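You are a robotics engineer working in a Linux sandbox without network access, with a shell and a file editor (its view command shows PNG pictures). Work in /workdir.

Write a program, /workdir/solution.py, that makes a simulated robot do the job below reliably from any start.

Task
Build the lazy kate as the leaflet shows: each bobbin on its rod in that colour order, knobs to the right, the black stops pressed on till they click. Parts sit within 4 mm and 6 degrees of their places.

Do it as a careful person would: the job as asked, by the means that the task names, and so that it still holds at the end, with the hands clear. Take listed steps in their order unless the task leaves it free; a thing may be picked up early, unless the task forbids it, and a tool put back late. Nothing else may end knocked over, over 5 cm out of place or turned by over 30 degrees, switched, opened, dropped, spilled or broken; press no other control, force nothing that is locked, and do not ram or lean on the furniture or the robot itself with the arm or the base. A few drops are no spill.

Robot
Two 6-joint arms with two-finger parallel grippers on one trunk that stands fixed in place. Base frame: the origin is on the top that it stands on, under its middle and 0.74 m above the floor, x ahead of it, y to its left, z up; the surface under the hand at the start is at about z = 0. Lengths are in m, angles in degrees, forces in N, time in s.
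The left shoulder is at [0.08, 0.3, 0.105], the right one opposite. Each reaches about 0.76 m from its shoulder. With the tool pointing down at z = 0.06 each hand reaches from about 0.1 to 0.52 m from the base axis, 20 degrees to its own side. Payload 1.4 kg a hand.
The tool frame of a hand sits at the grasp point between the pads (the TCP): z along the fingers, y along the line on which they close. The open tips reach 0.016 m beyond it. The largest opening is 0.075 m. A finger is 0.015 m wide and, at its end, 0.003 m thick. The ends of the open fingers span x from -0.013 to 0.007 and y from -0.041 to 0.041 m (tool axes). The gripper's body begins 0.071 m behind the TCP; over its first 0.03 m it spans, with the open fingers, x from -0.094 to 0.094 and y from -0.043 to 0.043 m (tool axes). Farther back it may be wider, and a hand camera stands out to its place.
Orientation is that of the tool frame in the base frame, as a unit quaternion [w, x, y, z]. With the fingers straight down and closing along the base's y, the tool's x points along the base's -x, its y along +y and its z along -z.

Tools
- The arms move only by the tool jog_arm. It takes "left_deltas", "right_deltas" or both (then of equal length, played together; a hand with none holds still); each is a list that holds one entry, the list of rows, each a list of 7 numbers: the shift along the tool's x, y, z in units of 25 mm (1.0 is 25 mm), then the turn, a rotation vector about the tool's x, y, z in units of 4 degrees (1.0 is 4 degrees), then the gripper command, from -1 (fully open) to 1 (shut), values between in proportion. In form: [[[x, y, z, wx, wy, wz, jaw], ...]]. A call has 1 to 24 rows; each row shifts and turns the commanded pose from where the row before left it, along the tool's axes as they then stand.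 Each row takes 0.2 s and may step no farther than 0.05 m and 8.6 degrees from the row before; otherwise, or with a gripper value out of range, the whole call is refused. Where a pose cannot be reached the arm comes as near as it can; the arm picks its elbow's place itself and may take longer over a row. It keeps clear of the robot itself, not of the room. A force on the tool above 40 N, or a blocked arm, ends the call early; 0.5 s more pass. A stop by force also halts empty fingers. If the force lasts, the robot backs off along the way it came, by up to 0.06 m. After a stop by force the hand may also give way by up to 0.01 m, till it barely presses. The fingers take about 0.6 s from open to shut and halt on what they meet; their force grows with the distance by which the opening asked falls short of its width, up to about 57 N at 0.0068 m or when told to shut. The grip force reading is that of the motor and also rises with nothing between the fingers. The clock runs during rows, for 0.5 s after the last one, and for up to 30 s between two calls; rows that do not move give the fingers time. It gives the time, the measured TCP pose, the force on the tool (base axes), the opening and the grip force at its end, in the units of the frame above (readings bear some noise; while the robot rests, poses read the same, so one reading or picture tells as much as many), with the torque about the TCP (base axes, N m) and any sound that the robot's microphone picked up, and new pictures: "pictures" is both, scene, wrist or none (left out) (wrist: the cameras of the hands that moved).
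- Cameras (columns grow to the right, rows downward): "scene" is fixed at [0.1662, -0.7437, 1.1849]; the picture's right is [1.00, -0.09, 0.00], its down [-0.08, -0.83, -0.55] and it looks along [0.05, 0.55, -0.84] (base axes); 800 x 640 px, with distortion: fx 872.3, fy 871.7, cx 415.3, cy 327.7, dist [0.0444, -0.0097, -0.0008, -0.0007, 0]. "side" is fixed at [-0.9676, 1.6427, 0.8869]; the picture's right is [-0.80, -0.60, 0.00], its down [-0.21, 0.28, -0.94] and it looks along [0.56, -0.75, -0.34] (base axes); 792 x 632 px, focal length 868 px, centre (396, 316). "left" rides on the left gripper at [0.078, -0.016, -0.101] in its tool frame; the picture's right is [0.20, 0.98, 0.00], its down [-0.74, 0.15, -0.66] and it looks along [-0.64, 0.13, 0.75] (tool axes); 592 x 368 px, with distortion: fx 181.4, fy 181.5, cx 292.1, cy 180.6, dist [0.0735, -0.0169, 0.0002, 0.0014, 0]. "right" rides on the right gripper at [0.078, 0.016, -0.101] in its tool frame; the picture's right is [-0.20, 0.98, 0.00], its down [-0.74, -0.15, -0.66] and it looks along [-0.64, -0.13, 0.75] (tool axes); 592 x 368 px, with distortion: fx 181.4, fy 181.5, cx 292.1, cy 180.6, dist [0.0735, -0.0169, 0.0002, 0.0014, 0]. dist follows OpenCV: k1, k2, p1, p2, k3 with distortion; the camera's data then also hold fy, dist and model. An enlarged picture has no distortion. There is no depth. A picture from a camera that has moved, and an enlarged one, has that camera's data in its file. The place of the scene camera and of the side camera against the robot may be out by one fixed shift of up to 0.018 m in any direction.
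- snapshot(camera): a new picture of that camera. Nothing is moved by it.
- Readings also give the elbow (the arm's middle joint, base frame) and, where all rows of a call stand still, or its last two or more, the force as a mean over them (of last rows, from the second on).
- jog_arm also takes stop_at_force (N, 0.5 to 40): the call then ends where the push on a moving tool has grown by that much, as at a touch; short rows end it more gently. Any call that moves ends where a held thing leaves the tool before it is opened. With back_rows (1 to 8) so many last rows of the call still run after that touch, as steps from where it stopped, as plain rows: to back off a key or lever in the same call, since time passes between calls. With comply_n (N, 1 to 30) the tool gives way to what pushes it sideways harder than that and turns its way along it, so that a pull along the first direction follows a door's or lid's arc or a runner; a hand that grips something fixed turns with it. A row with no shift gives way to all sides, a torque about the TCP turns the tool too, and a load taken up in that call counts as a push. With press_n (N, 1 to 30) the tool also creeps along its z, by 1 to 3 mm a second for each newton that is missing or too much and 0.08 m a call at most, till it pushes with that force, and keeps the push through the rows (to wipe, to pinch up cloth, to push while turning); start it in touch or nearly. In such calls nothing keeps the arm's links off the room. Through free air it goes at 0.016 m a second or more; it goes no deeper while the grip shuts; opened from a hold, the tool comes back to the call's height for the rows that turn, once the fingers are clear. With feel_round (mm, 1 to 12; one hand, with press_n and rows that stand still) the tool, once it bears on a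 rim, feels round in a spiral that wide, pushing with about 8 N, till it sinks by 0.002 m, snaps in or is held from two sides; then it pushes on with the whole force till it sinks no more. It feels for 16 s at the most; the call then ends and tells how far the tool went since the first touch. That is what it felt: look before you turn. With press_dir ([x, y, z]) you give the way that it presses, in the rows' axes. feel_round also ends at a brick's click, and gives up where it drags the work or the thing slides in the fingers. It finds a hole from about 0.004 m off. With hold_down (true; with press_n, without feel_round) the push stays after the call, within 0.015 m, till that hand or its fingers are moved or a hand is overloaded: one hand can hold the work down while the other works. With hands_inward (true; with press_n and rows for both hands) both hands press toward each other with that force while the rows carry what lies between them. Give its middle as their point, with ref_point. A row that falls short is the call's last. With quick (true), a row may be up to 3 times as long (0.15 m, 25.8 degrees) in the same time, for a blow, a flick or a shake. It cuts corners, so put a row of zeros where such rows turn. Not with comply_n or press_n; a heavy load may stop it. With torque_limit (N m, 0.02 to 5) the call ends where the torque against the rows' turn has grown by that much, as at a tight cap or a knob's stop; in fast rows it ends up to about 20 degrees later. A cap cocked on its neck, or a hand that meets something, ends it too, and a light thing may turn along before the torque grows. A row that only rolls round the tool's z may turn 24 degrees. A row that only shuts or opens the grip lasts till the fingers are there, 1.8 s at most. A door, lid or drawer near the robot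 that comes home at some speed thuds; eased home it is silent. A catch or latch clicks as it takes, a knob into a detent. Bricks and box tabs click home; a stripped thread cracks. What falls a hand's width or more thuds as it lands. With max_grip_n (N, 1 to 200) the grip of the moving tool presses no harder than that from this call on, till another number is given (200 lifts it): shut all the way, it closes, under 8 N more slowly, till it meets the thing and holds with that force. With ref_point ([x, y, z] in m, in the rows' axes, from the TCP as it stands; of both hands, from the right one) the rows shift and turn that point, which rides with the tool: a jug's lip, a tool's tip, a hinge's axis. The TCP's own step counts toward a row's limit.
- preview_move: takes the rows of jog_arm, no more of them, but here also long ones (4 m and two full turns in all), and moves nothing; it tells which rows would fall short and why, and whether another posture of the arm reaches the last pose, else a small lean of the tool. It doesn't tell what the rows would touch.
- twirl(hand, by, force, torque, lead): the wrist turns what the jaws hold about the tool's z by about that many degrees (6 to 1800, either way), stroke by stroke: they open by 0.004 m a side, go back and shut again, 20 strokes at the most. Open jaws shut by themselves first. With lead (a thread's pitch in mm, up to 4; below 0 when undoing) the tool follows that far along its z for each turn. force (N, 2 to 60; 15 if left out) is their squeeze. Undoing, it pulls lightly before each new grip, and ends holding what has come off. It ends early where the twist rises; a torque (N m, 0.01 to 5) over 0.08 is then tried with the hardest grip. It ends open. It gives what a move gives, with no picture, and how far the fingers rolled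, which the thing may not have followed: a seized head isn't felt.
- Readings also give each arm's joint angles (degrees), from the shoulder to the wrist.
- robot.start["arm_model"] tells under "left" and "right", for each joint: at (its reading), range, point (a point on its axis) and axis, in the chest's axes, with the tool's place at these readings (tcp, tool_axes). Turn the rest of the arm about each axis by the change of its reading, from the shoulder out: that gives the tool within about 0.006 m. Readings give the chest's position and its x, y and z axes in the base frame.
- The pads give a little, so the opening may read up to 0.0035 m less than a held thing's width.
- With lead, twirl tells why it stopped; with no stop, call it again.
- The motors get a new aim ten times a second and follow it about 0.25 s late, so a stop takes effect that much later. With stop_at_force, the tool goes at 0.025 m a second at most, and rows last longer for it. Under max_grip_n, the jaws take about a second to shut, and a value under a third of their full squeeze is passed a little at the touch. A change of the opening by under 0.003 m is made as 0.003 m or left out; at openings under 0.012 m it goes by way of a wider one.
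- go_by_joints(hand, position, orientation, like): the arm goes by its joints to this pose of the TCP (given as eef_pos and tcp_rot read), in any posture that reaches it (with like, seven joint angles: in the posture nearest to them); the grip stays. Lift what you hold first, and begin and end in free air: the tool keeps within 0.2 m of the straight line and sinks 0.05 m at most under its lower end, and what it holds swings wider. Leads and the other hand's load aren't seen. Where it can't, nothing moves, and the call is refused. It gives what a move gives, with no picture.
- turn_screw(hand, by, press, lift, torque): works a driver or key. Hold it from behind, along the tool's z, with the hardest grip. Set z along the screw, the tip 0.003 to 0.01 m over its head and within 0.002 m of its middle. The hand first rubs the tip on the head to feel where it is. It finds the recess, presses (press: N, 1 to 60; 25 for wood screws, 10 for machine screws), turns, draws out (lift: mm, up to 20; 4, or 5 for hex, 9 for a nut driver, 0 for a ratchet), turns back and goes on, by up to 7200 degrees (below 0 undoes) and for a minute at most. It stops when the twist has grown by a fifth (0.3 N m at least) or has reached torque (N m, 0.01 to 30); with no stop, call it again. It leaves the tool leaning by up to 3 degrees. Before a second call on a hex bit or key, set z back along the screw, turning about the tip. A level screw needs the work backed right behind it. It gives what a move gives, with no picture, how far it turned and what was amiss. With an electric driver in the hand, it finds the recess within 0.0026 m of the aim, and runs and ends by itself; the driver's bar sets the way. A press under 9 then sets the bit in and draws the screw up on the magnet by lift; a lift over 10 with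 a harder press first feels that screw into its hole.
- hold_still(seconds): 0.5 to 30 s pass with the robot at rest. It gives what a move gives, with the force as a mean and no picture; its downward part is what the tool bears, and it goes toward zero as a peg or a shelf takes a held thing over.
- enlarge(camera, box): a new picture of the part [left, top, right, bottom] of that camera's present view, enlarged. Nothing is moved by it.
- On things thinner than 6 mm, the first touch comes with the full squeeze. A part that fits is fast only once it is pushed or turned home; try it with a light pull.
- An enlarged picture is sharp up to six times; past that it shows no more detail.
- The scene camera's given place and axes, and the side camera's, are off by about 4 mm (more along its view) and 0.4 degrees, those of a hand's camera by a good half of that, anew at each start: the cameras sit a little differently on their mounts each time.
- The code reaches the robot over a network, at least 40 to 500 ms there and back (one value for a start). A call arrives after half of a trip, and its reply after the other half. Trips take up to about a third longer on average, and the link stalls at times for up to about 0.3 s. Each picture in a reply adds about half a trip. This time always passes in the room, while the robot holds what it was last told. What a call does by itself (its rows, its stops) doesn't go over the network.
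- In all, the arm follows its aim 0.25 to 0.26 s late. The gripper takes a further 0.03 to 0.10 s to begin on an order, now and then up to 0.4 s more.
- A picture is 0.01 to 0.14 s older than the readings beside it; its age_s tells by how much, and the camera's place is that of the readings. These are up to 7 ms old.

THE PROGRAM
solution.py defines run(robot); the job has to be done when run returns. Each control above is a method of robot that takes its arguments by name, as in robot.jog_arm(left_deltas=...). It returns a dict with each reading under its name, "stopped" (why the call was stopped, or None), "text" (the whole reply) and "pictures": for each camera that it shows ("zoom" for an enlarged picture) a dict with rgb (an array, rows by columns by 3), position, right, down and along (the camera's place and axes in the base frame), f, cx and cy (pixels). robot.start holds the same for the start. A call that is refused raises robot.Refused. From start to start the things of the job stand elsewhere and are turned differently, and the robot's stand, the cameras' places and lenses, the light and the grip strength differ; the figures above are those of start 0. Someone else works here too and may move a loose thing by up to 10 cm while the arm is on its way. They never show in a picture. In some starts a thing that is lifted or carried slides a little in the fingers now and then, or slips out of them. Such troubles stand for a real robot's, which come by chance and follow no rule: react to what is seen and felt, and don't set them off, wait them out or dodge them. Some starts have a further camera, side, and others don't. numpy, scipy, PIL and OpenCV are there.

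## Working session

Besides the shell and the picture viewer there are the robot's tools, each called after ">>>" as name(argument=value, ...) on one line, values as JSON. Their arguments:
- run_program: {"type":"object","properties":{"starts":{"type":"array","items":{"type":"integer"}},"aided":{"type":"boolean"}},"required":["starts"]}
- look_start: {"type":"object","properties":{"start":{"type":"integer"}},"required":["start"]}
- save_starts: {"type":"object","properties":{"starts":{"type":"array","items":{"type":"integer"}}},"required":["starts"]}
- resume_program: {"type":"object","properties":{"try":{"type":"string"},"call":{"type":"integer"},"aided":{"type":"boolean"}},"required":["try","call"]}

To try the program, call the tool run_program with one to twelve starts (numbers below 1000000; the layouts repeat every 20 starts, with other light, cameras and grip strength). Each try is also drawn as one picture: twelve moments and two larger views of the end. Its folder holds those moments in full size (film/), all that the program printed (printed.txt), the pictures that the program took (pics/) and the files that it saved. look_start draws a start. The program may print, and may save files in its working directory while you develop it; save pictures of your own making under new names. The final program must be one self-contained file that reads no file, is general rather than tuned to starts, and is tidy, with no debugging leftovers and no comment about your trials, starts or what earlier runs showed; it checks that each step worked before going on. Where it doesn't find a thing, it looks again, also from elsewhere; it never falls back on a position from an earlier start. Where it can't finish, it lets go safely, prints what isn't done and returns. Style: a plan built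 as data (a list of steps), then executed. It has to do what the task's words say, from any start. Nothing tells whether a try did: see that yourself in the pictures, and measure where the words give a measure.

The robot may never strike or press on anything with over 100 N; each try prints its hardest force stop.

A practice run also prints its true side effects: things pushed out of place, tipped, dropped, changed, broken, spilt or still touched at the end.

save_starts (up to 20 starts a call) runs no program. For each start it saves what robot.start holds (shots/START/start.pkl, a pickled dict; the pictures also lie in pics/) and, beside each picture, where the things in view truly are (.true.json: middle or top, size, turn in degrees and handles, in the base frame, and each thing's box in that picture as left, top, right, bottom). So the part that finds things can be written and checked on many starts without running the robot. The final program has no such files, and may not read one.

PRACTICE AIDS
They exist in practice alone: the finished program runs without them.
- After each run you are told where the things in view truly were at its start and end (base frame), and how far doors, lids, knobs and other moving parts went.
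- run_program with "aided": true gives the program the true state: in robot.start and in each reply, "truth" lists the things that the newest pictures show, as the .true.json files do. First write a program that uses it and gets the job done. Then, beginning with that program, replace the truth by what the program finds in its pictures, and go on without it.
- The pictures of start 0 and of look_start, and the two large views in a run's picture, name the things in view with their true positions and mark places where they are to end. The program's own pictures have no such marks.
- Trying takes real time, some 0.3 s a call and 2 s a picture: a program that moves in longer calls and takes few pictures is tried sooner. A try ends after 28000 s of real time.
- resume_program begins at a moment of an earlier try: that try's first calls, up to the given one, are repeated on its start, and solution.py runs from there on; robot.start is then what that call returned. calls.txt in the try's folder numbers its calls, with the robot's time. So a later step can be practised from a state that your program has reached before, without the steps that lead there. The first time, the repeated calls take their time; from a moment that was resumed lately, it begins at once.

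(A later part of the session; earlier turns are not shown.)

```bash
cd /workdir; cp final_v2.py solution.py; ls runs/032_*/svd* 2>/dev/null; grep -h "SVD" runs/032_*/log.txt; for s in 174 183; do echo == $s; awk '/checkpoint [0-9]+ 14 /{p=1} p' runs/032_start$s/log.txt | grep -v "^#[0-9]* t=[0-9.]* camera" | sed -e 's/ t=[0-9.]*//; s/  */ /g; s/\[ /[/g; s/ \]/]/g' | cut -c1-190; done
```

```text
== 174
=== checkpoint 427 14 press the near stop on real=1009
#428 | l15 at [411.9 167.2 122.4] off [0.6 1.8 -0.2 -0.4 0.3 0.3] F [-2.8 0.9 -1.4] w 26.2
#430 fit 0.7s surprise 2.9 bas:66/72,43/45 lefboa:28/35 redbob:17/21 neasto:17/18
approach post [(26, 28), (75, 93)] [0.4 0.4]
#431 | l9 at [409.7 168.4 61.2] off [0. 1.3 0.3 -0. 0.7 0.1] F [0.2 0.3 0.8] w 26.2
#432 | l1 at [409.7 168.2 59.7] off [0.2 2.1 -0.7 0.2 0.8 0.] F [4.7 -0.8 2.2] w 26.2
#433 | l1 at [409.3 167.1 59.5] off [0. 1.8 -1.2 0.2 1. 0.] F [1.6 0.4 -1.8] w 26.2
#434 | l2 at [409.7 167.1 59.9] off [0.4 1.8 -0.8 0.1 0.9 -0.1] F [1.8 0.3 0.3] w 10.5
#435 | l4 at [411.3 168.9 84.7] off [1.5 1.6 -1.1 0.1 0.3 0.3] F [-0.8 0.2 -1.7] w 10.5
#437 fit 0.7s surprise 2.8 bas:115/123 lefboa:46/52 midsto:29/35 neasto:30/37 pos:49/80,24/25
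#437 fit 0.2s surprise 0.7 pos:50/79,26/26
#438 | r24 at [205.3 -295.6 107.7] off [-1.8 -1.1 -1.9 0. -0.1 -0.2] F [-1.9 0.7 -1.6] w 4.4
#439 | r6 at [211.1 -325.6 91.6] off [-2.5 -2.8 -2.3 -0. 0. -0.3] F [0.2 0.4 1.4] w 4.4
#440 | l22 at [206.7 -88.8 96.3] off [1.3 2.6 0.2 0.5 0.6 -0.2] F [1.9 -4.3 1.3] w 10.5
#442 fit 0.8s surprise 5.5 bas:155/167,58/65 rigboa:34/45,20/30 lefboa:91/100,15/24 teabob:45/59,0/1 yelbob:46/78,12/16 redbob:40/64,22/30 nearod:19/20 midsto:41/50 neasto:42/46 pos:23/36,19
#442 fit 0.1s surprise 1.5 pos:25/37,21/24
#443 | l3 at [206.9 -89.1 82.5] off [1.5 3.7 -0.4 0.4 0.5 0.] F [1.8 -4.5 0.3] w 10.5
#445 fit 0.9s surprise 3.2 bas:54/61,180/224 rigboa:41/46,94/113 lefboa:88/98,27/53 yelbob:32/79,3/16 redbob:40/119,23/114 nearod:70/82 neasto:22/22 pos:56/89,37/95
#445 fit 0.2s surprise 1.4 pos:49/96,37/87
#445 fit 0.2s surprise 4.2 pos:51/101,32/86
#445 fit 0.2s surprise 4.1 pos:44/82,34/86
#445 fit 0.2s surprise 2.4 pos:49/88,37/87
#445 fit 0.2s surprise 2.0 pos:47/87,32/84
#445 fit 0.2s surprise 3.2 pos:58/87,22/97
#445 fit 0.2s surprise 3.1 pos:48/95,30/94
#445 fit 0.2s surprise 1.5 pos:55/95,29/94
#445 fit 0.2s surprise 3.1 pos:49/89,38/87
#446 | l1 at [206.3 -91.7 81.5] off [1.9 3.7 -0.8 0.7 0.3 0.4] F [1.5 -3.9 -0.2] w 10.5
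#447 | l1 at [205.5 -91.9 81.5] off [1.8 3.7 -0.9 0.8 0.4 0.6] F [1.9 -2.1 1.3] w 10.5
#448 | l1 at [205.6 -92.3 81.1] off [2. 3.5 -1.4 0.5 0.2 0.2] F [2.1 -4.4 0.1] w 10.5
#449 | l1 at [205.8 -92.2 80.6] off [2.5 3.7 -2.2 0.3 0.2 0.2] F [-0.2 -0.4 -0.6] w 10.5
line up post [4.2 1.6] [1.2 0.3] [(56, 89), (37, 95)]
#451 fit 1.0s surprise 5.3 bas:51/60,180/217 rigboa:44/47,92/113 lefboa:90/102,24/41 yelbob:34/80,2/19 redbob:44/125,30/116 nearod:71/82 neasto:22/22 pos:52/88,29/94
#451 fit 0.2s surprise 1.0 pos:51/86,38/83
#451 fit 0.2s surprise 3.9 pos:49/96,26/89
#451 fit 0.2s surprise 2.7 pos:50/98,26/89
#451 fit 0.2s surprise 2.1 pos:53/100,30/90
#451 fit 0.2s surprise 1.3 pos:46/82,25/84
#451 fit 0.2s surprise 2.2 pos:46/86,27/86
#451 fit 0.2s surprise 3.5 pos:52/91,17/91
#451 fit 0.2s surprise 1.2 pos:45/81,35/84
#451 fit 0.2s surprise 0.6 pos:38/77,36/75
#452 | l1 at [206.3 -91.8 81.] off [2.7 3.6 -2.2 0.3 -0.1 0.2] F [0.7 0.6 -2.1] w 10.5
#453 | l1 at [205.9 -93.6 83.6] off [3. 2.1 -0.1 0.2 -0.1 0.1] F [-1.9 2.9 -1.9] w 10.5
#454 | l1 at [205.7 -93.3 83.3] off [3.2 1.5 0.8 0.1 -0.2 0.2] F [0.1 -1.2 0.1] w 10.5
#455 | l1 at [205.4 -91.6 81.7] off [3.2 2.5 0.1 0.2 -0. 0.1] F [0.5 -2.9 -0.5] w 10.5
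line up post [2.7 0.4] [0.6 0.2] [(52, 88), (29, 94)]
#456 | l7 at [204.3 -92. 73.2] off [2.4 2.8 1. 0.4 0. -0.] F [-0.9 1. 0.5] w 10.5
dipped [-0.9 0.3 9.5 0.1 0.1 -0.1]
#457 | l6 at [206.6 -91. 64.1] off [1.5 1.3 1.2 -0.2 0.1 0.1] F [0.4 -2.4 1.5] w 10.5
#458 | l5 at [207.1 -90.4 62.2] off [4.4 -6.7 5.9 -2.4 -0.3 0.1] F [-1.3 0.8 5.5] w 10.5
#459 | l2 at [207.8 -90.9 63.5] off [0.7 -0.5 1.2 -0.4 0.3 0.3] F [1.5 -5.8 2.7] w 10.5
#461 fit 1.0s surprise 3.4 bas:45/48,171/214 rigboa:33/39,94/114 lefboa:97/109,15/29 yelbob:19/57,8/18 redbob:27/85,30/113 nearod:71/81 neasto:23/23 pos:41/78,23/69
#461 fit 0.2s surprise 1.5 pos:36/69,25/69
#461 fit 0.2s surprise 3.2 pos:22/73,17/66
#461 fit 0.2s surprise 3.1 pos:31/75,16/63
#461 fit 0.2s surprise 2.1 pos:39/72,23/72
#461 fit 0.2s surprise 0.7 pos:35/72,16/69
#461 fit 0.2s surprise 1.7 pos:28/86,15/72
#461 fit 0.2s surprise 1.8 pos:31/85,16/71
#461 fit 0.2s surprise 1.3 pos:38/71,21/67
#461 fit 0.1s surprise 3.6 pos:33/63,16/67
#461 fit 0.2s surprise 2.0 pos:36/81,15/59
check post [0.1 0.4 0.2 -0.7 0.9 0.8] [(41, 78), (23, 69)]
#462 | l2 at [206.3 -90.9 63.5] off [0.9 -0.1 1. -0.3 0.4 0.3] F [0.5 -2.6 1.1] w 23.5
#463 | l7 at [208.4 -89.6 125.1] off [0.5 1.8 -0.9 0.2 0.2 0.2] F [-0.3 1.3 -2.] w 23.5
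#465 fit 1.0s surprise 3.5 bas:84/86,180/216 rigboa:60/75,92/113 lefboa:74/88,52/81 yelbob:34/71,3/18 redbob:68/187,31/115 nearod:1/1,69/82 neasto:18/18 pos:79/98,65/90
#465 fit 0.2s surprise 0.6 pos:71/88,64/89
check post [-0. 0.1 -0.3 -0.1 0.3 6.1] [(79, 98), (65, 90)]
SETBACK plant the guide post the post isn't seen in its place
#466 | l4 at [206.7 -90.5 127.4] off [1.4 3.1 0.9 0.1 0.7 -0.2] F [0.3 1.5 -0.6] w 26.5
#468 fit 0.8s surprise 4.0 bas:148/163,118/128 rigboa:39/49,41/54 lefboa:86/101,69/86 teabob:51/56 yelbob:41/65,26/58 redbob:36/63,59/180 farsto:20/35 midsto:32/36 neasto:38/38,20/20 pos:24/
approach post [(24, 31), (75, 91)] [0.3 0.9]
#469 | l9 at [203.8 -91.4 66.2] off [-0.6 2.4 0.6 0. 0.8 0.2] F [1.4 -1.9 1.3] w 26.5
#470 | l1 at [204.4 -92.9 64.8] off [-0.3 2.5 0.8 -0.2 0.9 0.2] F [-0.6 1.4 1.3] w 26.5
#471 | l2 at [204.4 -92.8 63.8] off [-0.3 2.6 -0.2 -0.2 0.7 0.2] F [0.9 -1.2 1.2] w 10.5
#472 | l4 at [205.9 -91. 89.3] off [1.4 1.9 -0.7 -0.1 0.1 0.1] F [0.1 -4.3 -0.4] w 10.5
#474 fit 0.8s surprise 6.8 bas:69/77,51/51 rigboa:54/60,74/84 lefboa:81/86,111/140 teabob:14/22 yelbob:50/81,7/26 redbob:36/113,65/223 nearod:19/19 neasto:35/37,61/75 pos:45/78
#474 fit 0.1s surprise 2.3 pos:44/68
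#475 | l3 at [206.5 -90.2 98.7] off [1.8 2.4 1. -0.3 0.3 0.2] F [-0.9 0.7 -1.1] w 10.5
#477 fit 0.4s surprise 2.1 bas:168/186,54/64 rigboa:30/44,20/30 lefboa:90/104,16/24 teabob:49/59,0/3 yelbob:39/73,10/15 redbob:41/62,22/30 nearod:17/20 midsto:39/45 neasto:40/45 pos:22/36,16
#477 fit 0.1s surprise 0.6 pos:23/35,14/25
#478 | l3 at [205.4 -89.3 84.3] off [0.8 3.4 0.7 0. 0.4 0.1] F [-0.7 0.7 0.6] w 10.5
#480 fit 1.0s surprise 2.8 bas:89/100,173/220 rigboa:39/41,91/113 lefboa:91/101,32/56 yelbob:34/85,4/16 redbob:40/120,29/115 nearod:72/82 neasto:28/29 pos:39/88,37/86
#480 fit 0.2s surprise 2.0 pos:46/84,40/91
#480 fit 0.2s surprise 2.4 pos:37/114,28/64
#480 fit 0.2s surprise 2.7 pos:43/98,39/86
#480 fit 0.2s surprise 2.1 pos:45/93,36/87
#480 fit 0.2s surprise 2.0 pos:47/86,35/93
#480 fit 0.2s surprise 3.3 pos:50/88,32/90
#480 fit 0.2s surprise 5.1 pos:49/96,39/90
#480 fit 0.2s surprise 1.6 pos:41/87,33/90
#480 fit 0.2s surprise 2.5 pos:38/75,30/78
#481 | l1 at [205.2 -91.6 82.7] off [1.2 3.6 1. 0.3 0.5 0.4] F [-1.1 4.8 -1.6] w 10.5
#482 | l1 at [205.8 -92.4 82.] off [2. 3.3 0.7 0.4 0.5 0.7] F [0.8 -3. 1.2] w 10.5
#483 | l1 at [205.5 -92.1 80.3] off [2.3 3.6 -1. 0.4 0.4 0.3] F [3.3 -5.7 1.4] w 10.5
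#484 | l1 at [205.3 -92.2 81.1] off [2.5 3.8 -1.1 0.4 0.3 0.2] F [2. -3.3 0.7] w 10.5
line up post [4.7 1.6] [1.2 0.2] [(39, 88), (37, 86)]
#486 fit 0.5s surprise 6.0 bas:55/63,175/217 rigboa:43/48,91/113 lefboa:96/102,27/50 yelbob:34/81,5/19 redbob:40/122,33/114 nearod:72/82 neasto:25/25 pos:50/88,19/90
#486 fit 0.2s surprise 1.7 pos:48/88,33/81
#486 fit 0.2s surprise 4.0 pos:45/90,23/81
#486 fit 0.2s surprise 3.0 pos:42/92,22/78
#486 fit 0.2s surprise 2.5 pos:49/88,32/85
#486 fit 0.2s surprise 1.3 pos:53/90,28/96
#486 fit 0.2s surprise 2.4 pos:55/93,29/96
#486 fit 0.2s surprise 3.7 pos:47/96,29/86
#486 fit 0.2s surprise 1.3 pos:40/85,29/81
#486 fit 0.2s surprise 1.4 pos:42/83,26/78
#487 | l1 at [205.9 -93.1 82.3] off [2.5 3. -0.1 0.1 0.1 0.3] F [-2.2 4.6 -1.3] w 10.5
#488 | l1 at [205. -93.5 82.8] off [2.1 2.3 0.6 0. 0.1 0.5] F [1.1 -0.5 0.6] w 10.5
#489 | l1 at [205.4 -93.1 82.6] off [2.4 2.2 0.9 -0. 0.1 0.7] F [1. -1.7 0.6] w 10.5
#490 | l1 at [205.6 -92.3 81.9] off [2.8 2.6 0.6 -0. 0.3 0.3] F [-0.1 -1.5 1.5] w 10.5
line up post [2.8 1.] [0.5 0.4] [(50, 88), (19, 90)]
#491 | l7 at [203.6 -91.6 77.5] off [1.5 3.7 5.7 0.2 0.6 -0.1] F [-0.9 3.6 9.9] w 10.5
dipped [-1.6 1.1 13.6 0.2 0.3 -0.4]
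#492 | l3 at [206. -91.2 83.3] off [0.9 1.4 -0.2 0. 0.2 -0.1] F [0.3 0.2 -1.5] w 10.5
#494 fit 0.9s surprise 4.1 bas:59/64,175/220 rigboa:43/49,93/113 lefboa:91/101,34/57 yelbob:38/81,3/16 redbob:43/134,34/114 nearod:70/83 neasto:22/22 pos:47/81,31/92
#494 fit 0.2s surprise 1.0 pos:54/84,31/94
#494 fit 0.2s surprise 4.0 pos:46/94,30/95
#494 fit 0.2s surprise 3.7 pos:49/83,37/93
#494 fit 0.2s surprise 1.7 pos:49/95,33/95
#494 fit 0.2s surprise 1.0 pos:64/90,28/94
#494 fit 0.2s surprise 2.5 pos:62/91,24/93
#494 fit 0.2s surprise 4.2 pos:60/89,21/93
#494 fit 0.2s surprise 1.5 pos:56/93,33/87
#494 fit 0.2s surprise 2.7 pos:50/84,41/86
#495 | l1 at [205.1 -90.6 82.6] off [1.3 2.7 -0.4 0.2 0.4 0.2] F [1.7 -5. 0.5] w 10.5
#496 | l1 at [204.7 -90.1 81.5] off [0.9 3.9 -1.2 0.3 0.4 0.1] F [1.4 -5.6 -0.4] w 10.5
#497 | l1 at [205.8 -92. 83.7] off [1.9 3.1 0.6 0. 0.3 0.2] F [-1.6 2.3 -1.4] w 10.5
#498 | l1 at [205.3 -92. 83.5] off [1.8 3. 1.2 -0. 0.3 0.2] F [0.6 -2.4 1.9] w 10.5
#499 | l1 at [205.9 -91.4 85.3] off [2.2 1.7 1.4 0. 0.1 -0.2] F [-1.4 2. -1.7] w 10.5
line up post [1.7 0.7] [3.4 0.6] [(47, 81), (31, 92)]
#501 fit 1.0s surprise 2.3 bas:57/66,177/221 rigboa:44/49,91/113 lefboa:89/100,33/57 yelbob:34/82,2/16 redbob:44/137,31/113 nearod:74/83 neasto:20/21 pos:55/83,39/95
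#501 fit 0.2s surprise 0.6 pos:54/81,38/94
#501 fit 0.2s surprise 4.1 pos:49/95,22/83
#501 fit 0.2s surprise 3.3 pos:50/83,28/95
#501 fit 0.2s surprise 1.9 pos:53/82,39/94
#501 fit 0.2s surprise 1.0 pos:55/88,36/96
#501 fit 0.2s surprise 2.3 pos:56/89,34/96
#501 fit 0.2s surprise 3.8 pos:61/91,28/96
#501 fit 0.2s surprise 1.2 pos:48/84,34/84
#501 fit 0.2s surprise 2.2 pos:47/81,35/81
#502 | l1 at [204.6 -91.3 83.6] off [1.8 1.9 2. 0.4 0.2 0.1] F [1.1 -0.6 2.] w 10.5
#503 | l1 at [205.5 -91. 81.4] off [2.4 2.6 0.6 0.5 0.3 0.2] F [-2. 3.4 -0.5] w 10.5
#504 | l1 at [204.5 -91.2 81.5] off [1.6 2.9 0.4 0.7 0.4 0.3] F [0. 0.1 -0.6] w 10.5
#505 | l1 at [205.6 -92. 80.7] off [2.3 2.6 -0.9 0.3 0.1 0.3] F [1.6 -5.1 1.8] w 10.5
line up post [3.3 0.6] [1.6 0.3] [(55, 83), (39, 95)]
#507 fit 1.0s surprise 2.0 bas:53/60,184/217 rigboa:44/48,94/113 lefboa:93/105,28/49 yelbob:38/79,3/19 redbob:40/130,31/114 nearod:74/83 neasto:23/23 pos:57/88,30/94
#507 fit 0.2s surprise 1.0 pos:48/81,24/84
#507 fit 0.2s surprise 3.8 pos:48/95,25/87
#507 fit 0.2s surprise 3.2 pos:50/85,20/94
#507 fit 0.2s surprise 1.8 pos:51/88,18/93
#507 fit 0.2s surprise 1.6 pos:53/85,18/86
#507 fit 0.2s surprise 2.4 pos:47/84,21/87
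#507 fit 0.2s surprise 3.6 pos:48/88,27/87
#507 fit 0.2s surprise 1.6 pos:47/82,25/83
#507 fit 0.1s surprise 1.5 pos:39/71,22/73
#508 | l1 at [205.5 -92.5 83.3] off [2.5 2.1 1.1 0.2 0.2 0.2] F [-2.8 5. -1.6] w 10.5
#509 | l1 at [205.5 -92.1 82.5] off [2.7 2.2 0.9 0.2 0.3 0.4] F [-0.4 -0.4 0.8] w 10.5
line up post [2.2 0.5] [0.6 0.3] [(57, 88), (30, 94)]
#510 | l7 at [203.9 -91.7 75.3] off [1.5 2.5 3.5 0.1 0.4 0.3] F [-0.2 0.5 1.1] w 10.5
dipped [-1.3 0.2 11.2 -0.1 0.2 -0.1]
#511 | l5 at [205.8 -91.6 64.2] off [0.7 0.4 1. -0.1 0.4 -0.] F [0.7 -3.8 1.] w 10.5
#512 | l5 at [205.6 -91. 62.2] off [3. -8. 5.6 -2.6 -0.2 -0.2] F [1.3 -3.1 6.1] w 10.5
#513 | l2 at [206.3 -91.4 63.3] off [0.7 -0.3 1. -0.4 0.5 0.2] F [1. -3.4 1.3] w 10.5
#515 fit 0.9s surprise 1.8 bas:49/50,173/215 rigboa:32/40,93/112 lefboa:98/110,14/27 yelbob:7/58,6/17 redbob:24/88,31/111 nearod:71/82 neasto:25/25 pos:45/74,22/68
#515 fit 0.1s surprise 0.8 pos:41/72,23/71
#515 fit 0.1s surprise 2.7 pos:22/67,14/66
#515 fit 0.1s surprise 3.0 pos:35/70,17/66
#515 fit 0.1s surprise 2.0 pos:38/68,24/66
#515 fit 0.2s surprise 1.7 pos:42/75,21/69
#515 fit 0.2s surprise 2.3 pos:38/72,20/68
#515 fit 0.1s surprise 1.9 pos:34/75,12/67
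#515 fit 0.1s surprise 0.7 pos:35/67,18/67
#515 fit 0.1s surprise 1.5 pos:24/59,9/60
#515 fit 0.2s surprise 1.9 pos:42/85,15/61
check post [0.2 0.4 -0.1 -0.6 0.7 0.4] [(45, 74), (22, 68)]
#516 | l2 at [205.9 -91.2 63.4] off [0.8 0. 0.9 -0.3 0.5 0.2] F [0. -2.2 0.8] w 23.5
#517 | l7 at [208.6 -90. 127.1] off [0.7 2. 1.1 0.2 0.2 0.1] F [-1.8 4.4 -2.5] w 23.5
#519 fit 1.0s surprise 2.5 bas:84/85,182/217 rigboa:60/75,89/112 lefboa:76/92,54/79 yelbob:34/73,8/18 redbob:70/189,37/117 nearod:3/3,74/82 neasto:19/19 pos:78/97,56/90
#519 fit 0.2s surprise 1.4 pos:70/86,67/91
check post [0. 0.1 -0.3 0.2 0.2 3.6] [(78, 97), (56, 90)]
=== checkpoint 519 15 plant the guide post real=1157
#520 | l12 at [287.2 106.6 128.9] off [-0. 0.9 0.3 0.1 0.7 -0.4] F [2. -0.1 1.4] w 5.1
#521 | r8 at [271.8 -306.4 124.2] off [-3.9 -1.5 -3.9 0.3 0.4 -0.1] F [-1. 0.2 -1.4] w 4.4
#523 fit 1.3s surprise 3.1 bas:223/232,198/225 rigboa:74/87,94/111 lefboa:98/111,45/86 teabob:32/45,28/39 yelbob:40/60,33/62 redbob:41/73,42/77 farrod:1/1,25/29 midrod:2/2,35/38 nearod:0/1,4
check base [0. 0. 0. 0. 0. 0.] [(223, 232), (198, 225)]
check right board [-0.1 0.2 0. -0.2 0. -0.] [(74, 87), (94, 111)]
#523 fit 0.2s surprise 1.0 lefboa:91/96,38/72
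check left board [-0. -0.1 -0.2 -0.7 0. 0.] [(98, 111), (45, 86)]
#523 fit 0.1s surprise 0.6 teabob:39/44,40/42
REFIT teal bobbin [(32, 45), (28, 39)] [(39, 44), (40, 42)] [-0.8 0.8 0.3 1. 0. 1.4]
check teal bobbin [-0.3 0.4 -2.3 -0.3 -0. 0.2] [(39, 44), (40, 42)]
#523 fit 0.1s surprise 0.6 yelbob:54/63,47/58
REFIT yellow bobbin [(40, 60), (33, 62)] [(54, 63), (47, 58)] [0. -2.1 0.2 0.2 -0. -0.6]
check yellow bobbin [-0.5 -0.1 -1.9 0. -0. -0.6] [(54, 63), (47, 58)]
#523 fit 0.2s surprise 0.7 redbob:54/77,60/76
REFIT red bobbin [(41, 73), (42, 77)] [(54, 77), (60, 76)] [0. -1.6 0.8 1. -0. -1.3]
check red bobbin [-0.1 0.9 -2.1 -0. 0. -0.5] [(54, 77), (60, 76)]
check far rod [-0.2 -0.9 -0.4 0.2 -0. -1.2] [(1, 1), (25, 29)]
check middle rod [-0.9 -2.4 -0.4 0.4 -0. -0.6] [(2, 2), (35, 38)]
check near rod [-0.9 -1.3 -0.6 0.2 -0. -0.1] [(0, 1), (44, 50)]
check far stop [0.1 1.7 -1. -0.2 -0. 0.1] [(21, 24), (0, 0)]
check middle stop [0.3 0.4 -0.9 -0.1 0. -0.7] [(28, 30), (0, 0)]
check near stop [0.3 1.6 -0.8 -0.1 0. -0.6] [(39, 44), (0, 0)]
#523 fit 0.1s surprise 0.8 pos:49/55,29/53
check post [0. 0.2 -0.3 0.3 0.2 3.5] [(51, 56), (32, 55)]
=== checkpoint 523 16 look the kate over real=1165
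== 183
=== checkpoint 428 14 press the near stop on real=1055
#429 | l15 at [360.1 227.7 122.9] off [0.4 2.1 0.2 -0. 0.1 -0.1] F [-3.3 -0.2 -0.8] w 26.2
#431 fit 0.7s surprise 2.8 bas:60/74,65/68 rigboa:12/16 lefboa:27/39 redbob:14/19 neasto:14/17
approach post [(29, 31), (73, 91)] [0.3 0.6]
#432 | l9 at [357.3 228.2 63.] off [-0.8 1.7 2.1 -0. 0.1 0.1] F [-0.5 -0.8 0.9] w 26.2
#433 | l1 at [358.7 227. 60.5] off [0. 2. 1.4 -0. 0.2 -0.1] F [0. 0. 1.5] w 26.2
#434 | l2 at [358.7 226.9 60.3] off [0. 1.9 1.2 0. 0.2 -0.1] F [-0.5 0.7 0.2] w 10.8
#435 | l4 at [361. 229.5 85.6] off [2.3 2.6 -0.5 -0.1 -0.1 0.2] F [2.1 0.6 -1.2] w 10.8
#437 fit 0.7s surprise 1.7 bas:111/121 rigboa:12/21 lefboa:62/64 yelbob:12/22 redbob:32/36 midsto:31/35 neasto:30/37 pos:55/85
#437 fit 0.1s surprise 0.2 pos:57/84
#438 | r11 at [169.6 -267. 94.7] off [-3.3 0.5 0.7 -0.6 0. -0.5] F [2. -0.9 1.5] w 4.3
#439 | l22 at [158. -31.4 97.1] off [0. 4.5 0.1 0.2 0.2 -0.3] F [-1.3 -0.1 1.7] w 10.5
#441 fit 0.8s surprise 4.5 bas:173/189,46/57 rigboa:33/43,20/28 lefboa:89/107,14/24 teabob:46/58 yelbob:53/78,12/14 redbob:54/64,20/31 nearod:20/20 midsto:44/51 neasto:39/47 pos:24/40,17/25
#441 fit 0.1s surprise 1.3 pos:23/41,15/26
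#442 | l3 at [157.1 -33.1 85.4] off [-0.7 3.8 0.9 0.3 0.1 -0.2] F [0.1 -0.6 1.7] w 10.5
#444 fit 1.1s surprise 5.1 bas:95/100,157/203 rigboa:40/48,96/112 lefboa:83/109,35/58 yelbob:35/78,15/19 redbob:85/131,96/116 nearod:74/83 neasto:19/21 pos:43/87,35/91
#444 fit 0.2s surprise 1.2 pos:57/91,25/89
#444 fit 0.3s surprise 3.1 pos:33/94,23/75
#444 fit 0.2s surprise 3.8 pos:48/84,30/88
#444 fit 0.2s surprise 2.4 pos:47/87,37/90
#444 fit 0.2s surprise 1.2 pos:48/84,29/92
#444 fit 0.2s surprise 2.5 pos:51/84,33/92
#444 fit 0.2s surprise 4.1 pos:53/84,33/94
#444 fit 0.2s surprise 1.8 pos:44/83,44/81
#444 fit 0.2s surprise 1.7 pos:40/79,28/78
#445 | l1 at [157.9 -34.5 82.8] off [-0.3 3.8 -0.1 0.4 0.1 -0.5] F [-0.5 1.3 0.2] w 10.5
#446 | l1 at [157.4 -35. 82.] off [-0.5 3.9 -1.3 0.3 0.1 -0.5] F [0.1 0.9 -1.7] w 10.5
#447 | l1 at [157. -36.2 83.2] off [-0.9 2.9 -0.9 0.1 0.2 -0.5] F [-0.5 2. -0.8] w 10.5
#448 | l1 at [157.4 -36.1 83.1] off [-0.6 2.6 -1.1 -0. 0.1 -0.6] F [0.6 -1. 0.6] w 10.5
line up post [3.7 0.7] [0.9 0.2] [(43, 87), (35, 91)]
#449 | l7 at [157. -34.8 75.3] off [-0.8 3.3 0.3 0.1 0.4 -0.3] F [0.4 -1.3 1.6] w 10.5
dipped [-0.4 0.7 9.9 0.1 0.3 0.3]
#450 | l6 at [156.6 -34.9 65.7] off [-0.5 0.6 1.2 -0. 0.1 -0.1] F [-0.3 -0.5 1.3] w 10.5
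#451 | l5 at [156.7 -33.9 64.5] off [1.6 -7.3 5.3 -2.6 -0.4 -0.2] F [1.7 -1.4 10.5] w 10.5
#452 | l2 at [156.9 -34.2 65.6] off [0.1 -0.3 1. -0.7 0. 0.1] F [1. -3.2 4.8] w 10.5
#454 fit 1.0s surprise 3.9 bas:89/92,157/193 rigboa:28/35,90/112 lefboa:89/112,15/30 yelbob:28/56,15/17 redbob:78/92,89/114 nearod:72/81 neasto:21/23 pos:40/73,22/70
#454 fit 0.2s surprise 1.4 pos:35/69,18/69
#454 fit 0.2s surprise 4.3 pos:26/74,11/64
#454 fit 0.2s surprise 3.5 pos:39/68,22/69
#454 fit 0.2s surprise 2.3 pos:39/71,17/68
#454 fit 0.2s surprise 1.9 pos:36/74,16/70
#454 fit 0.2s surprise 2.2 pos:41/75,13/70
#454 fit 0.2s surprise 3.1 pos:39/76,16/72
#454 fit 0.1s surprise 1.3 pos:37/67,13/64
#454 fit 0.1s surprise 2.4 pos:36/66,24/65
#454 fit 0.2s surprise 1.5 pos:42/73,29/67
check post [-0.1 0.1 -0.2 -0.4 0.4 2.5] [(40, 73), (22, 70)]
#455 | l2 at [157.6 -32.8 64.7] off [0.1 1. 0.6 -0.3 0.1 0.1] F [-0.7 -1.9 0.8] w 23.5
#456 | l7 at [158.3 -33.1 126.5] off [0.4 1.3 -1.5 0.5 -0. -0.1] F [-0.2 0.3 -2.3] w 23.5
#458 fit 1.1s surprise 3.9 tra:61/61,256/373 bas:119/126,158/195 rigboa:59/76,92/113 lefboa:77/101,48/79 yelbob:43/79,17/20 redbob:128/183,93/116 nearod:4/4,73/81 neasto:16/18 pos:82/98,61/8
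#458 fit 0.2s surprise 0.6 pos:85/99,60/91
check post [0.2 0. -0.2 -0.3 0.2 8.7] [(82, 98), (61, 89)]
SETBACK plant the guide post the post isn't seen in its place
#459 | l4 at [157.1 -34.1 125.7] off [-0.3 3.1 -1. 0.2 -0.1 -0.5] F [-0.9 3.3 -0.6] w 26.5
#461 fit 0.9s surprise 2.3 bas:117/146,86/121 rigboa:37/45,42/47 lefboa:86/104,75/90 teabob:39/52 yelbob:47/70,32/64 redbob:48/65,123/181 farsto:21/33 midsto:32/36 neasto:34/39,12/16 pos:25/
#461 fit 0.2s surprise 0.3 pos:23/31,69/94
approach post [(25, 31), (65, 93)] [0.4 0.6]
#462 | l9 at [156.5 -34.5 67.8] off [-0.3 3.1 2. 0.1 0.1 -0.] F [0.5 0.9 2.6] w 26.5
#463 | l1 at [157. -37. 64.2] off [-0. 2.9 1.2 0.1 -0. 0.1] F [1.2 1. 1.4] w 26.5
#464 | l2 at [157.3 -36.9 63.9] off [0.3 3. 0.9 0. 0.2 0.1] F [-0.2 1.3 0.1] w 10.8
#465 | l4 at [157.7 -36.1 88.3] off [0.4 0.9 -1.8 -0. -0. -0.1] F [0.6 0.7 -1.9] w 10.8
#467 fit 0.8s surprise 3.5 bas:60/83,37/39 rigboa:45/55,104/137 lefboa:83/98 teabob:21/29 yelbob:48/68,5/5 redbob:95/110,62/90 nearod:79/89 neasto:34/34 pos:56/86,13/15
#467 fit 0.1s surprise 0.2 pos:59/85,11/14
#468 | l4 at [158. -35.5 98.4] off [0.6 1.6 0.7 0. -0.3 0.1] F [-1. 2.3 -2.2] w 10.8
#470 fit 0.4s surprise 3.8 bas:154/172,50/59 rigboa:35/46,22/28 lefboa:90/108,10/23 teabob:42/57 yelbob:54/75,11/14 redbob:57/73,22/30 nearod:18/20 midsto:41/51 neasto:46/52 pos:32/41,12/24
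#470 fit 0.1s surprise 0.5 pos:30/38,15/24
#470 fit 0.1s surprise 2.3 pos:15/37,6/21
#470 fit 0.1s surprise 2.5 pos:27/42,9/24
#470 fit 0.1s surprise 1.6 pos:29/39,11/23
#470 fit 0.1s surprise 1.4 pos:29/39,14/25
#470 fit 0.1s surprise 1.6 pos:22/44,16/26
#470 fit 0.1s surprise 1.9 pos:21/39,10/25
#470 fit 0.1s surprise 0.7 pos:24/40,9/26
#470 fit 0.1s surprise 0.7 pos:22/39,11/25
#471 | l3 at [157.9 -33.4 84.8] off [0.5 3.5 1.4 0.6 -0.3 0.2] F [-0.7 -0.7 0.7] w 10.8
#473 fit 1.0s surprise 2.9 bas:90/100,155/202 rigboa:37/47,95/112 lefboa:88/110,31/53 yelbob:42/77,16/20 redbob:93/121,89/117 nearod:75/83 neasto:23/23 pos:55/88,32/89
#473 fit 0.2s surprise 1.3 pos:56/88,32/92
#473 fit 0.2s surprise 3.4 pos:39/100,24/76
#473 fit 0.2s surprise 3.5 pos:58/90,43/92
#473 fit 0.2s surprise 1.7 pos:58/91,42/92
#473 fit 0.2s surprise 1.4 pos:54/89,33/93
#473 fit 0.2s surprise 2.9 pos:51/90,29/92
#473 fit 0.2s surprise 4.5 pos:54/89,28/91
#473 fit 0.2s surprise 1.8 pos:36/87,37/79
#473 fit 0.2s surprise 1.1 pos:40/89,47/78
#474 | l1 at [157.7 -35.2 80.3] off [0.4 4.1 -0.8 0.4 -0. 0.4] F [-1.1 2.6 -1.] w 10.8
#475 | l1 at [157.8 -37.1 81.9] off [0.7 3.2 -0.2 0.2 0.1 0.4] F [-0.6 1.1 -0.6] w 10.8
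line up post [5. 0.9] [0.6 0.3] [(55, 88), (32, 89)]
#477 fit 0.4s surprise 2.1 bas:91/100,161/199 rigboa:44/47,92/113 lefboa:88/110,23/47 yelbob:36/74,18/19 redbob:91/122,91/116 nearod:77/83 neasto:21/23 pos:51/89,43/94
#477 fit 0.2s surprise 1.5 pos:55/87,29/84
#477 fit 0.2s surprise 4.6 pos:56/95,32/92
#477 fit 0.2s surprise 3.3 pos:54/93,28/92
#477 fit 0.2s surprise 2.1 pos:52/89,26/93
#477 fit 0.2s surprise 1.3 pos:45/87,21/90
#477 fit 0.2s surprise 2.5 pos:48/90,20/92
#477 fit 0.2s surprise 4.6 pos:60/95,34/94
#477 fit 0.2s surprise 1.2 pos:49/89,24/83
#477 fit 0.1s surprise 1.9 pos:43/78,18/73
#478 | l1 at [157.8 -38. 81.7] off [0.9 2. -0.2 -0. 0. 0.2] F [-0.3 2.7 -1.5] w 10.8
#479 | l1 at [157.5 -38. 81.9] off [0.9 1.3 -0.1 -0.1 0. 0.2] F [-0.3 -0.4 0.2] w 10.8
#480 | l1 at [157.8 -37.5 81.6] off [1.4 1.2 -0.4 -0.2 -0. 0.3] F [0.8 -2.4 0.6] w 10.8
#481 | l1 at [156.5 -36.8 82.] off [0.4 1.5 -0.2 0.1 -0.1 0.1] F [-0.1 -1.3 -0.8] w 10.8
line up post [0.7 0.3] [0.8 0.3] [(51, 89), (43, 94)]
#482 | l7 at [157.2 -36.6 74.1] off [0.3 1.8 1.4 0.2 -0.1 -0.] F [-0.7 0.9 2.] w 10.8
dipped [-0.1 0.3 10.2 0. -0. -0.1]
#483 | l5 at [157.4 -36.4 64.4] off [0.1 0.5 1.4 -0.3 -0.2 0.1] F [-0.1 -0.6 1.7] w 10.8
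#484 | l5 at [157.6 -35.9 62.5] off [2.5 -8.4 4.9 -2.6 -0.5 -0.1] F [-1.3 0.2 8.3] w 10.8
#485 | l2 at [157.7 -36. 63.3] off [0.1 -0.1 0.8 -0.7 0. 0.2] F [1.1 -3.7 5.3] w 10.8
#487 fit 0.9s surprise 1.7 bas:88/90,159/194 rigboa:21/34,91/113 lefboa:85/113,13/27 yelbob:31/54,18/21 redbob:78/87,88/108 nearod:76/83 neasto:19/19 pos:49/79,24/70
#487 fit 0.1s surprise 1.6 pos:44/80,16/59
#487 fit 0.1s surprise 3.8 pos:38/73,14/62
#487 fit 0.1s surprise 2.7 pos:35/74,11/60
#487 fit 0.1s surprise 1.8 pos:41/79,13/58
#487 fit 0.1s surprise 1.9 pos:40/74,21/68
#487 fit 0.1s surprise 3.4 pos:40/77,24/69
#487 fit 0.1s surprise 4.1 pos:36/57,10/60
#487 fit 0.1s surprise 1.4 pos:40/79,27/65
#487 fit 0.1s surprise 0.9 pos:30/64,28/61
#487 fit 0.2s surprise 0.9 pos:43/79,16/66
check post [0.2 -0.1 -0.2 -0.9 0. 1.] [(49, 79), (24, 70)]
#488 | l2 at [158.3 -35.5 62.6] off [1. 0.5 0.1 -0.5 0. 0.2] F [-0.9 -0.4 3.] w 23.8
#489 | l7 at [158.9 -34.1 124.8] off [0.7 2.3 -1.2 0.4 0. -0.1] F [0. -2.1 -1.] w 23.8
#491 fit 1.0s surprise 3.1 tra:61/61,253/372 bas:117/124,165/198 rigboa:59/75,93/113 lefboa:77/103,43/77 yelbob:52/81,18/21 redbob:129/182,83/117 nearod:3/4,75/83 neasto:16/19 pos:71/87,43/8
#491 fit 0.2s surprise 0.6 pos:73/87,39/85
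check post [0.3 -0.2 -0.4 -0.2 0. 0.9] [(71, 87), (43, 84)]
=== checkpoint 491 15 plant the guide post real=1162
#492 | l12 at [238.7 166.2 129.8] off [2.3 3.5 0.6 0.3 -0.5 -0.1] F [0. -0.8 0.] w 5.4
#493 | r8 at [230. -245.7 129.1] off [-3.4 2. 1.1 -0.1 0.3 0.4] F [-2. -0.9 -2.] w 4.3
#495 fit 1.3s surprise 3.2 bas:177/193,193/229 rigboa:74/88,96/112 lefboa:106/114,50/87 teabob:40/51,35/46 yelbob:48/64,41/62 redbob:53/76,58/78 farrod:0/2,22/28 midrod:3/3,33/39 nearod:1/2,
check base [0. 0. 0. 0. 0. 0.] [(177, 193), (193, 229)]
check right board [-0.2 0.2 -0. -0.1 0. 0.] [(74, 88), (96, 112)]
#495 fit 0.2s surprise 1.3 lefboa:83/91,27/62
check left board [-0.3 -0.1 -0.2 -0.5 0. 0.1] [(106, 114), (50, 87)]
check teal bobbin [-0.5 0.2 -2.3 -0. -0. 0.2] [(40, 51), (35, 46)]
#495 fit 0.1s surprise 0.3 yelbob:48/66,49/64
check yellow bobbin [-0.3 0.1 -2.2 -0. -0. 0.] [(48, 64), (41, 62)]
#495 fit 0.2s surprise 0.2 redbob:52/75,60/81
check red bobbin [-0.6 1.6 -2.1 -0.2 -0. 0.2] [(53, 76), (58, 78)]
check far rod [-0.8 -0.4 -0.5 0.2 0. 0.3] [(0, 2), (22, 28)]
check middle rod [-1.1 -0.4 -0.3 0.3 -0. -0.3] [(3, 3), (33, 39)]
check near rod [-0.9 0.1 -0.5 0.2 0. 0.2] [(1, 2), (44, 49)]
check far stop [-0.6 2.2 -1. -0.3 0. -0.] [(19, 25), (0, 0)]
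#495 fit 0.1s surprise 0.2 midsto:27/30
check middle stop [-0. 2.8 -0.8 -0.3 0. -0.4] [(22, 30), (0, 0)]
check near stop [-0.4 3.2 -0.7 -0.5 -0. 0.1] [(35, 41), (0, 0)]
#495 fit 0.1s surprise 0.7 pos:48/50,32/53
check post [0.2 -0.2 -0.4 -0.2 0.1 0.9] [(50, 55), (25, 53)]
=== checkpoint 495 16 look the kate over real=1170
```

```bash
cd /workdir && cat src/f_kit.py; grep -n "def post_shape" -A16 src/c_parts.py; grep -h "check post" runs/026_*/log.txt runs/032_*/log.txt
```

```text
# ---------------------------------------------------------------- the kit

def end_grasp(side, lean, room):
    """Fingertips round a knob or a stop, leaning away from the board that will be `room` from its middle."""
    sin, cos = np.sin(lean * DEG), np.cos(lean * DEG)
    height = 7 * sin + 16 * cos - 6
    edge = 5.2 * cos + 16 * sin + (19 - height - 5.2 * sin + 16 * cos) * np.tan(max(42 - lean, 0) * DEG)
    return shift(0, side * (edge + 2 - room), height) @ aim(-90 * side, -lean * side)


def blunt_grasp(lean):
    """Fingertips round a knob, with their straight edges towards the board."""
    sin, cos = np.sin(lean * DEG), np.cos(lean * DEG)
    return shift(0, 9 - 7 * cos - 16 * sin, 5.2 * sin + 16 * cos - 6) @ aim(-90, lean)


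def tip_grasp(depth, yaw, lean):
    """Fingertips that reach so deep below the origin, closing across the y axis and leaning along it."""
    sin, cos = np.sin(lean * DEG), np.cos(lean * DEG)
    return shift(0, -16 * sin, 7 * abs(sin) + 16 * cos - depth) @ aim(yaw, lean)


SAME, ABOUT_FACE = np.eye(4), turn(Z, 180)
ROLLS = [turn(Y, angle) for angle in sorted({*range(-40, 41, 10), *range(-160, 181, 20)}, key=abs)]


@dataclass(eq=False)
class Hold:
    """A way to hold a part."""
    width: float  # of the part in the jaws
    grasp: np.ndarray  # the pose of the tool on it
    tilt: float = 0  # by how many degrees the jaws are out of square with it
    gape: float = 14  # how much wider they are as they come

    @property
    def opening(self):
        return min(self.width + self.gape, FULL_OPENING)


def board_holds(places, leans, tilts):
    """Holds on a board by its faces, from either long edge, and by its long edges, from either face."""
    return [hold for x, lean, tilt, over in product(places, leans, tilts, (SAME, turn(X, 180))) for hold in (
        Hold(12, over @ shift(x, 0, 22) @ turn(X, tilt) @ aim(0, 0, lean), tilt),
        Hold(62, over @ shift(x) @ turn(X, 90 + tilt) @ turn(Z, -90) @ tip_grasp(4 + abs(tilt) / 6, 90, lean), tilt))]


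def post_holds(heights, leans, gape):
    """Holds on the post as it lies, however it has rolled."""
    return [Hold(12, shift(z=height) @ turn(Z, spin) @ turn(X, 90) @ tip_grasp(4, yaw, lean), gape=gape)
            for height, spin, (yaw, lean) in product(heights, range(0, 180, 15), leans)]


@dataclass(eq=False)
class Kind:
    """What parts of one kind have in common."""
    play: tuple  # how far off its seat it may seem: millimetres each way, and degrees
    turns: list  # the turns that leave it as it is
    axis: np.ndarray = None  # its long or round axis
    headroom: float = 0  # how far above a grasp the fingers are clear of it
    holds: list = ()  # to put it in its seat by, best first
    odd_holds: list = ()  # to move it by where it lies amiss
    last_holds: list = ()  # to get it out of a tight place
    rests: list = (SAME,)  # the ways in which it may be set down
    twins: list = ()  # the turns that hardly change its outline
    shows: float = 0.38  # the least share of its edges that shows when it is held


BASE = Kind(play=(1, 1, 1, 1), turns=[SAME])
BOARD = Kind(
    play=(3.5, 3.5, 3.2, 4), turns=[SAME, ABOUT_FACE], axis=X, headroom=42,
    holds=[Hold(12, shift(x, 0, 17) @ aim(0, 0, lean)) for x, lean in ((-10, 15), (-20, 22), (-30, 28), (0, 5))],
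    odd_holds=board_holds((0, -40, 40, -70, 70), (0, 20, -20), [0]),
    last_holds=board_holds(range(-90, 91, 20), (0, 18, -18, 35, -35), (0, 12, -12)),
    rests=[SAME, turn(X, 90), turn(X, -90)], twins=[turn(X, 180)])
BOBBIN = Kind(
    play=(4.5, 9, 5.5, 4), turns=ROLLS + [ABOUT_FACE @ roll for roll in ROLLS], axis=Y, headroom=52,
    holds=[Hold(44, shift(y=7) @ aim(-90, lean)) for lean in (-33, -26, -18, -10)],
    odd_holds=[Hold(44, shift(y=7) @ aim(-90, lean)) for lean in (-10, -25, -40, -50)],
    last_holds=[Hold(44, shift(y=y) @ tip_grasp(7, -90, lean), gape=5) for y, lean in product((0, -15, 15), (0, 15, -15, -35))])
ROD = Kind(
    play=(4, 6, 4, 4), turns=ROLLS, axis=Y, headroom=30,
    holds=[Hold(22, grasp) for grasp in (end_grasp(-1, 25, 12), end_grasp(-1, 20, 12), blunt_grasp(24), blunt_grasp(18),
                                         end_grasp(-1, 15, 12), blunt_grasp(30))],
    odd_holds=[Hold(22, tip_grasp(6, yaw, lean)) for lean in (0, 20, -20) for yaw in (90, -90)])
STOP = Kind(
    play=(4, 6, 4, 5), turns=ROLLS, axis=Y, headroom=30,
    holds=[Hold(22, end_grasp(1, lean, 9.6)) for lean in (38, 45, 30, 24)],
    odd_holds=[Hold(22, tip_grasp(6, yaw, lean)) for lean in (0, 20, -20, 35, -35, 45, -45, 52, -52) for yaw in (90, -90)],
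    twins=[ABOUT_FACE])
POST = Kind(
    play=(3.5, 3.5, 4, 6), turns=[SAME, ABOUT_FACE], axis=Z, headroom=62, shows=0.22,
    holds=[Hold(12, shift(z=36) @ aim(-90, lean) @ shift(-1, 0, -16)) for lean in (-20, -28, -10, 0)],
    odd_holds=post_holds([42], ((-90, -45), (90, -35), (90, 0), (-90, 0), (90, 20), (-90, 20)), 14),
    last_holds=post_holds((15, 35, 58), ((90, 0), (-90, 0), (90, 25), (-90, 25), (90, -25), (-90, -25)), 7),
    rests=[SAME] + [turn(Y, 90) @ turn(Z, spin) for spin in (0, 15, -15, 30, -30)],
    twins=[turn(Z, spin) for spin in (30, 60, 90, 120, 150)])

# Slides in the fingers that are tried when a held part isn't seen where it was: millimetres down, degrees round.
SLIDES = [(0, -21), (0, -14), (0, -7), (0, 7), (0, 14), (0, 21), (10, 0), (20, 0)]

BOARD_Z = SLOT_FLOOR + 31
ROD_Z = BOARD_Z + HOLE_Z
KNOB_Y = -SLOT_Y - 6 - 12
STOP_Y = SLOT_Y + 6 + 10
FAR, MIDDLE, NEAR = SLOT_X + HOLE_PITCH, SLOT_X, SLOT_X - HOLE_PITCH


def drawn(tip_y, x=0.0, z=0.0):
    """A rod against its seat when its tip is there, swivelled in the right board's hole."""
    hole, lever = shift(y=-SLOT_Y - KNOB_Y), max(tip_y + SLOT_Y, 50)
    return hole @ turn(X, z / lever / DEG) @ turn(Z, -x / lever / DEG) @ inv(hole) @ shift(y=tip_y - ROD_TIP - KNOB_Y)


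# Each part: its kind and shape, its cradle (against the tray) and its seat (against the base).
KIT = {
    "base": (BASE, base_shape(), (0, 0, 18), (0, 0, 0)),
    "right board": (BOARD, board_shape(), (2, 335, 39), (SLOT_X, -SLOT_Y, BOARD_Z)),
    "left board": (BOARD, board_shape(), (2, 395, 39), (SLOT_X, SLOT_Y, BOARD_Z)),
    "teal bobbin": (BOBBIN, bobbin_shape("teal"), (6.6, 165, 34.4), (FAR, 0, ROD_Z)),
    "yellow bobbin": (BOBBIN, bobbin_shape("yellow"), (-83.4, 165, 34.4), (MIDDLE, 0, ROD_Z)),
    "red bobbin": (BOBBIN, bobbin_shape("red"), (96.6, 165, 34.4), (NEAR, 0, ROD_Z)),
    "far rod": (ROD, rod_shape(), (-72.8, -376.8, 26.8), (FAR, KNOB_Y, ROD_Z)),
    "middle rod": (ROD, rod_shape(), (2.2, -376.8, 26.8), (MIDDLE, KNOB_Y, ROD_Z)),
    "near rod": (ROD, rod_shape(), (77.2, -376.8, 26.8), (NEAR, KNOB_Y, ROD_Z)),
    "far stop": (STOP, stop_shape(), (14.2, 265.5, 18.5), (FAR, STOP_Y, ROD_Z)),
    "middle stop": (STOP, stop_shape(), (-40.8, 265.5, 18.5), (MIDDLE, STOP_Y, ROD_Z)),
    "near stop": (STOP, stop_shape(), (-95.8, 265.5, 18.5), (NEAR, STOP_Y, ROD_Z)),
    "post": (POST, post_shape(), (92.2, 265.1, 10), (POST_X, 0, POST_FLOOR)),
}


class Part(Node):
    """A part of the kit. `lay` is where it was picked up, `grasp` the tool's pose on it, `placing` its turn in its seat."""

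    def __init__(self, name, kind, shape, cradle, seat, tray):
        super().__init__(name, shift(*cradle), shape, tray)
        self.kind, self.cradle, self.seat = kind, self.local, shift(*seat)
        self.round, self.clicked, self.astray = kind.axis is Y, False, False
        self.lay, self.placing, self.grasp = self.local, SAME, SAME

    def middle(self):
        return apply(self.T, self.shape.middle)

    def lost(self):
        return self.T[2, 3] < -1

    def corners(self, margin=0):
        """The corners of a box round it, in the base frame."""
        return apply(self.T, self.shape.middle + SIGNS * (np.ptp(self.shape.skin, axis=0) / 2 + margin * MM))

    def resting(self, spot, attitude):
        """Its pose when it rests, turned so, with its middle above a spot."""
        middle, lowest = apply(attitude, self.shape.middle), apply(attitude, self.shape.skin)[:, 2].min()
        return pose(spot - (*middle[:2], lowest)) @ attitude

    def askew(self):
        """Whether it has slid far from where the fingers took it."""
        return bool(np.any(np.greater(gap(inv(self.local), self.grasp), (12, 14))))

    def miss(self):
        """How far it is from its seat: millimetres and degrees, in the base's axes."""
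        T = inv(self.base.T @ self.seat) @ self.T
        if self.round:
            T = level(T)
        return min((pose_twist(T @ symmetry) / spread(1, 1) for symmetry in self.kind.turns),
                   key=lambda twist: np.linalg.norm(twist[3:]))

    def tip(self):
        """A rod's tip: millimetres aside of its seat, to the left of the base's middle and above its seat."""
        return (apply(inv(self.base.T) @ self.T, ROD_TIP * MM * Y) - self.seat[:3, 3] * (1, 0, 1)) / MM

    def lodged(self):
        """Whether it is at its seat or, being a rod, in its hole in the right board."""
        if self.kind is not ROD:
            return np.linalg.norm(self.miss()[:3]) < 15
        hole = (inv(self.T) @ self.base.T @ self.seat @ shift(y=-SLOT_Y - KNOB_Y))[:3, 3] / MM
        return np.hypot(hole[0], hole[2]) < 8 and self.tip()[1] > -SLOT_Y - 1.5
47:def post_shape():
48-    """Its origin is the middle of the foot."""
49-    shape = Shape().lathe(Z, [(0, 4.9), (1, 5.9), (67.5, 5.9), (68.5, 4.9)], "post", (1, 2))
50-    return shape.hoop((0, 0, 77.5), X, 8.8, 1.3, "brass")
51-
52-
53-def tray_shape():
54-    """The mat with the cradles that the parts come in; its origin is on the table."""
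55-    shape = Shape().box((2, 0, 5), (282, 851, 6), "mat", False).box((2, 0, 3.5), (290, 860, 7), "rail", False)
56-
57-    def cradle(x, y, size):
58-        shape.box((x, y, MAT_TOP + size[2] / 2), size, "rail")
59-
60-    for s in (-1, 1):
61-        shape.line((2 + s * 141, -420, MAT_TOP), (2 + s * 141, 420, MAT_TOP))
62-        shape.line((-135, s * 425.5, MAT_TOP), (139, s * 425.5, MAT_TOP))
63-        for x in (-87.8, 2.2, 92.2):
check post [-0.1  1.7  1.4 -1.1 -0.8 -1.6] [(42, 78), (26, 53)]
check post [ 0.   0.9  0.9 -0.3  0.1 -0.8] [(76, 90), (50, 72)]
check post [ 0.1  0.9  0.8 -0.3  0.1 -0.6] [(43, 52), (32, 54)]
check post [ 0.1  0.4  0.2 -0.7  0.9  0.8] [(41, 78), (23, 69)]
check post [-0.   0.1 -0.3 -0.1  0.3  6.1] [(79, 98), (65, 90)]
check post [ 0.2  0.4 -0.1 -0.6  0.7  0.4] [(45, 74), (22, 68)]
check post [ 0.   0.1 -0.3  0.2  0.2  3.6] [(78, 97), (56, 90)]
check post [ 0.   0.2 -0.3  0.3  0.2  3.5] [(51, 56), (32, 55)]
check post [ 0.3  0.4  0.6 -0.7  0.1 -0.8] [(51, 83), (18, 56)]
check post [ 0.4  0.2  0.7 -0.9 -0.1 -1.3] [(68, 87), (48, 73)]
check post [ 0.4  0.1  0.6 -1.  -0.1 -1.3] [(54, 57), (42, 56)]
check post [-0.1  0.1 -0.2 -0.4  0.4  2.5] [(40, 73), (22, 70)]
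check post [ 0.2  0.  -0.2 -0.3  0.2  8.7] [(82, 98), (61, 89)]
check post [ 0.2 -0.1 -0.2 -0.9  0.   1. ] [(49, 79), (24, 70)]
check post [ 0.3 -0.2 -0.4 -0.2  0.   0.9] [(71, 87), (43, 84)]
check post [ 0.2 -0.2 -0.4 -0.2  0.1  0.9] [(50, 55), (25, 53)]grep: runs/026_*/log.txt: No such file or directory
```

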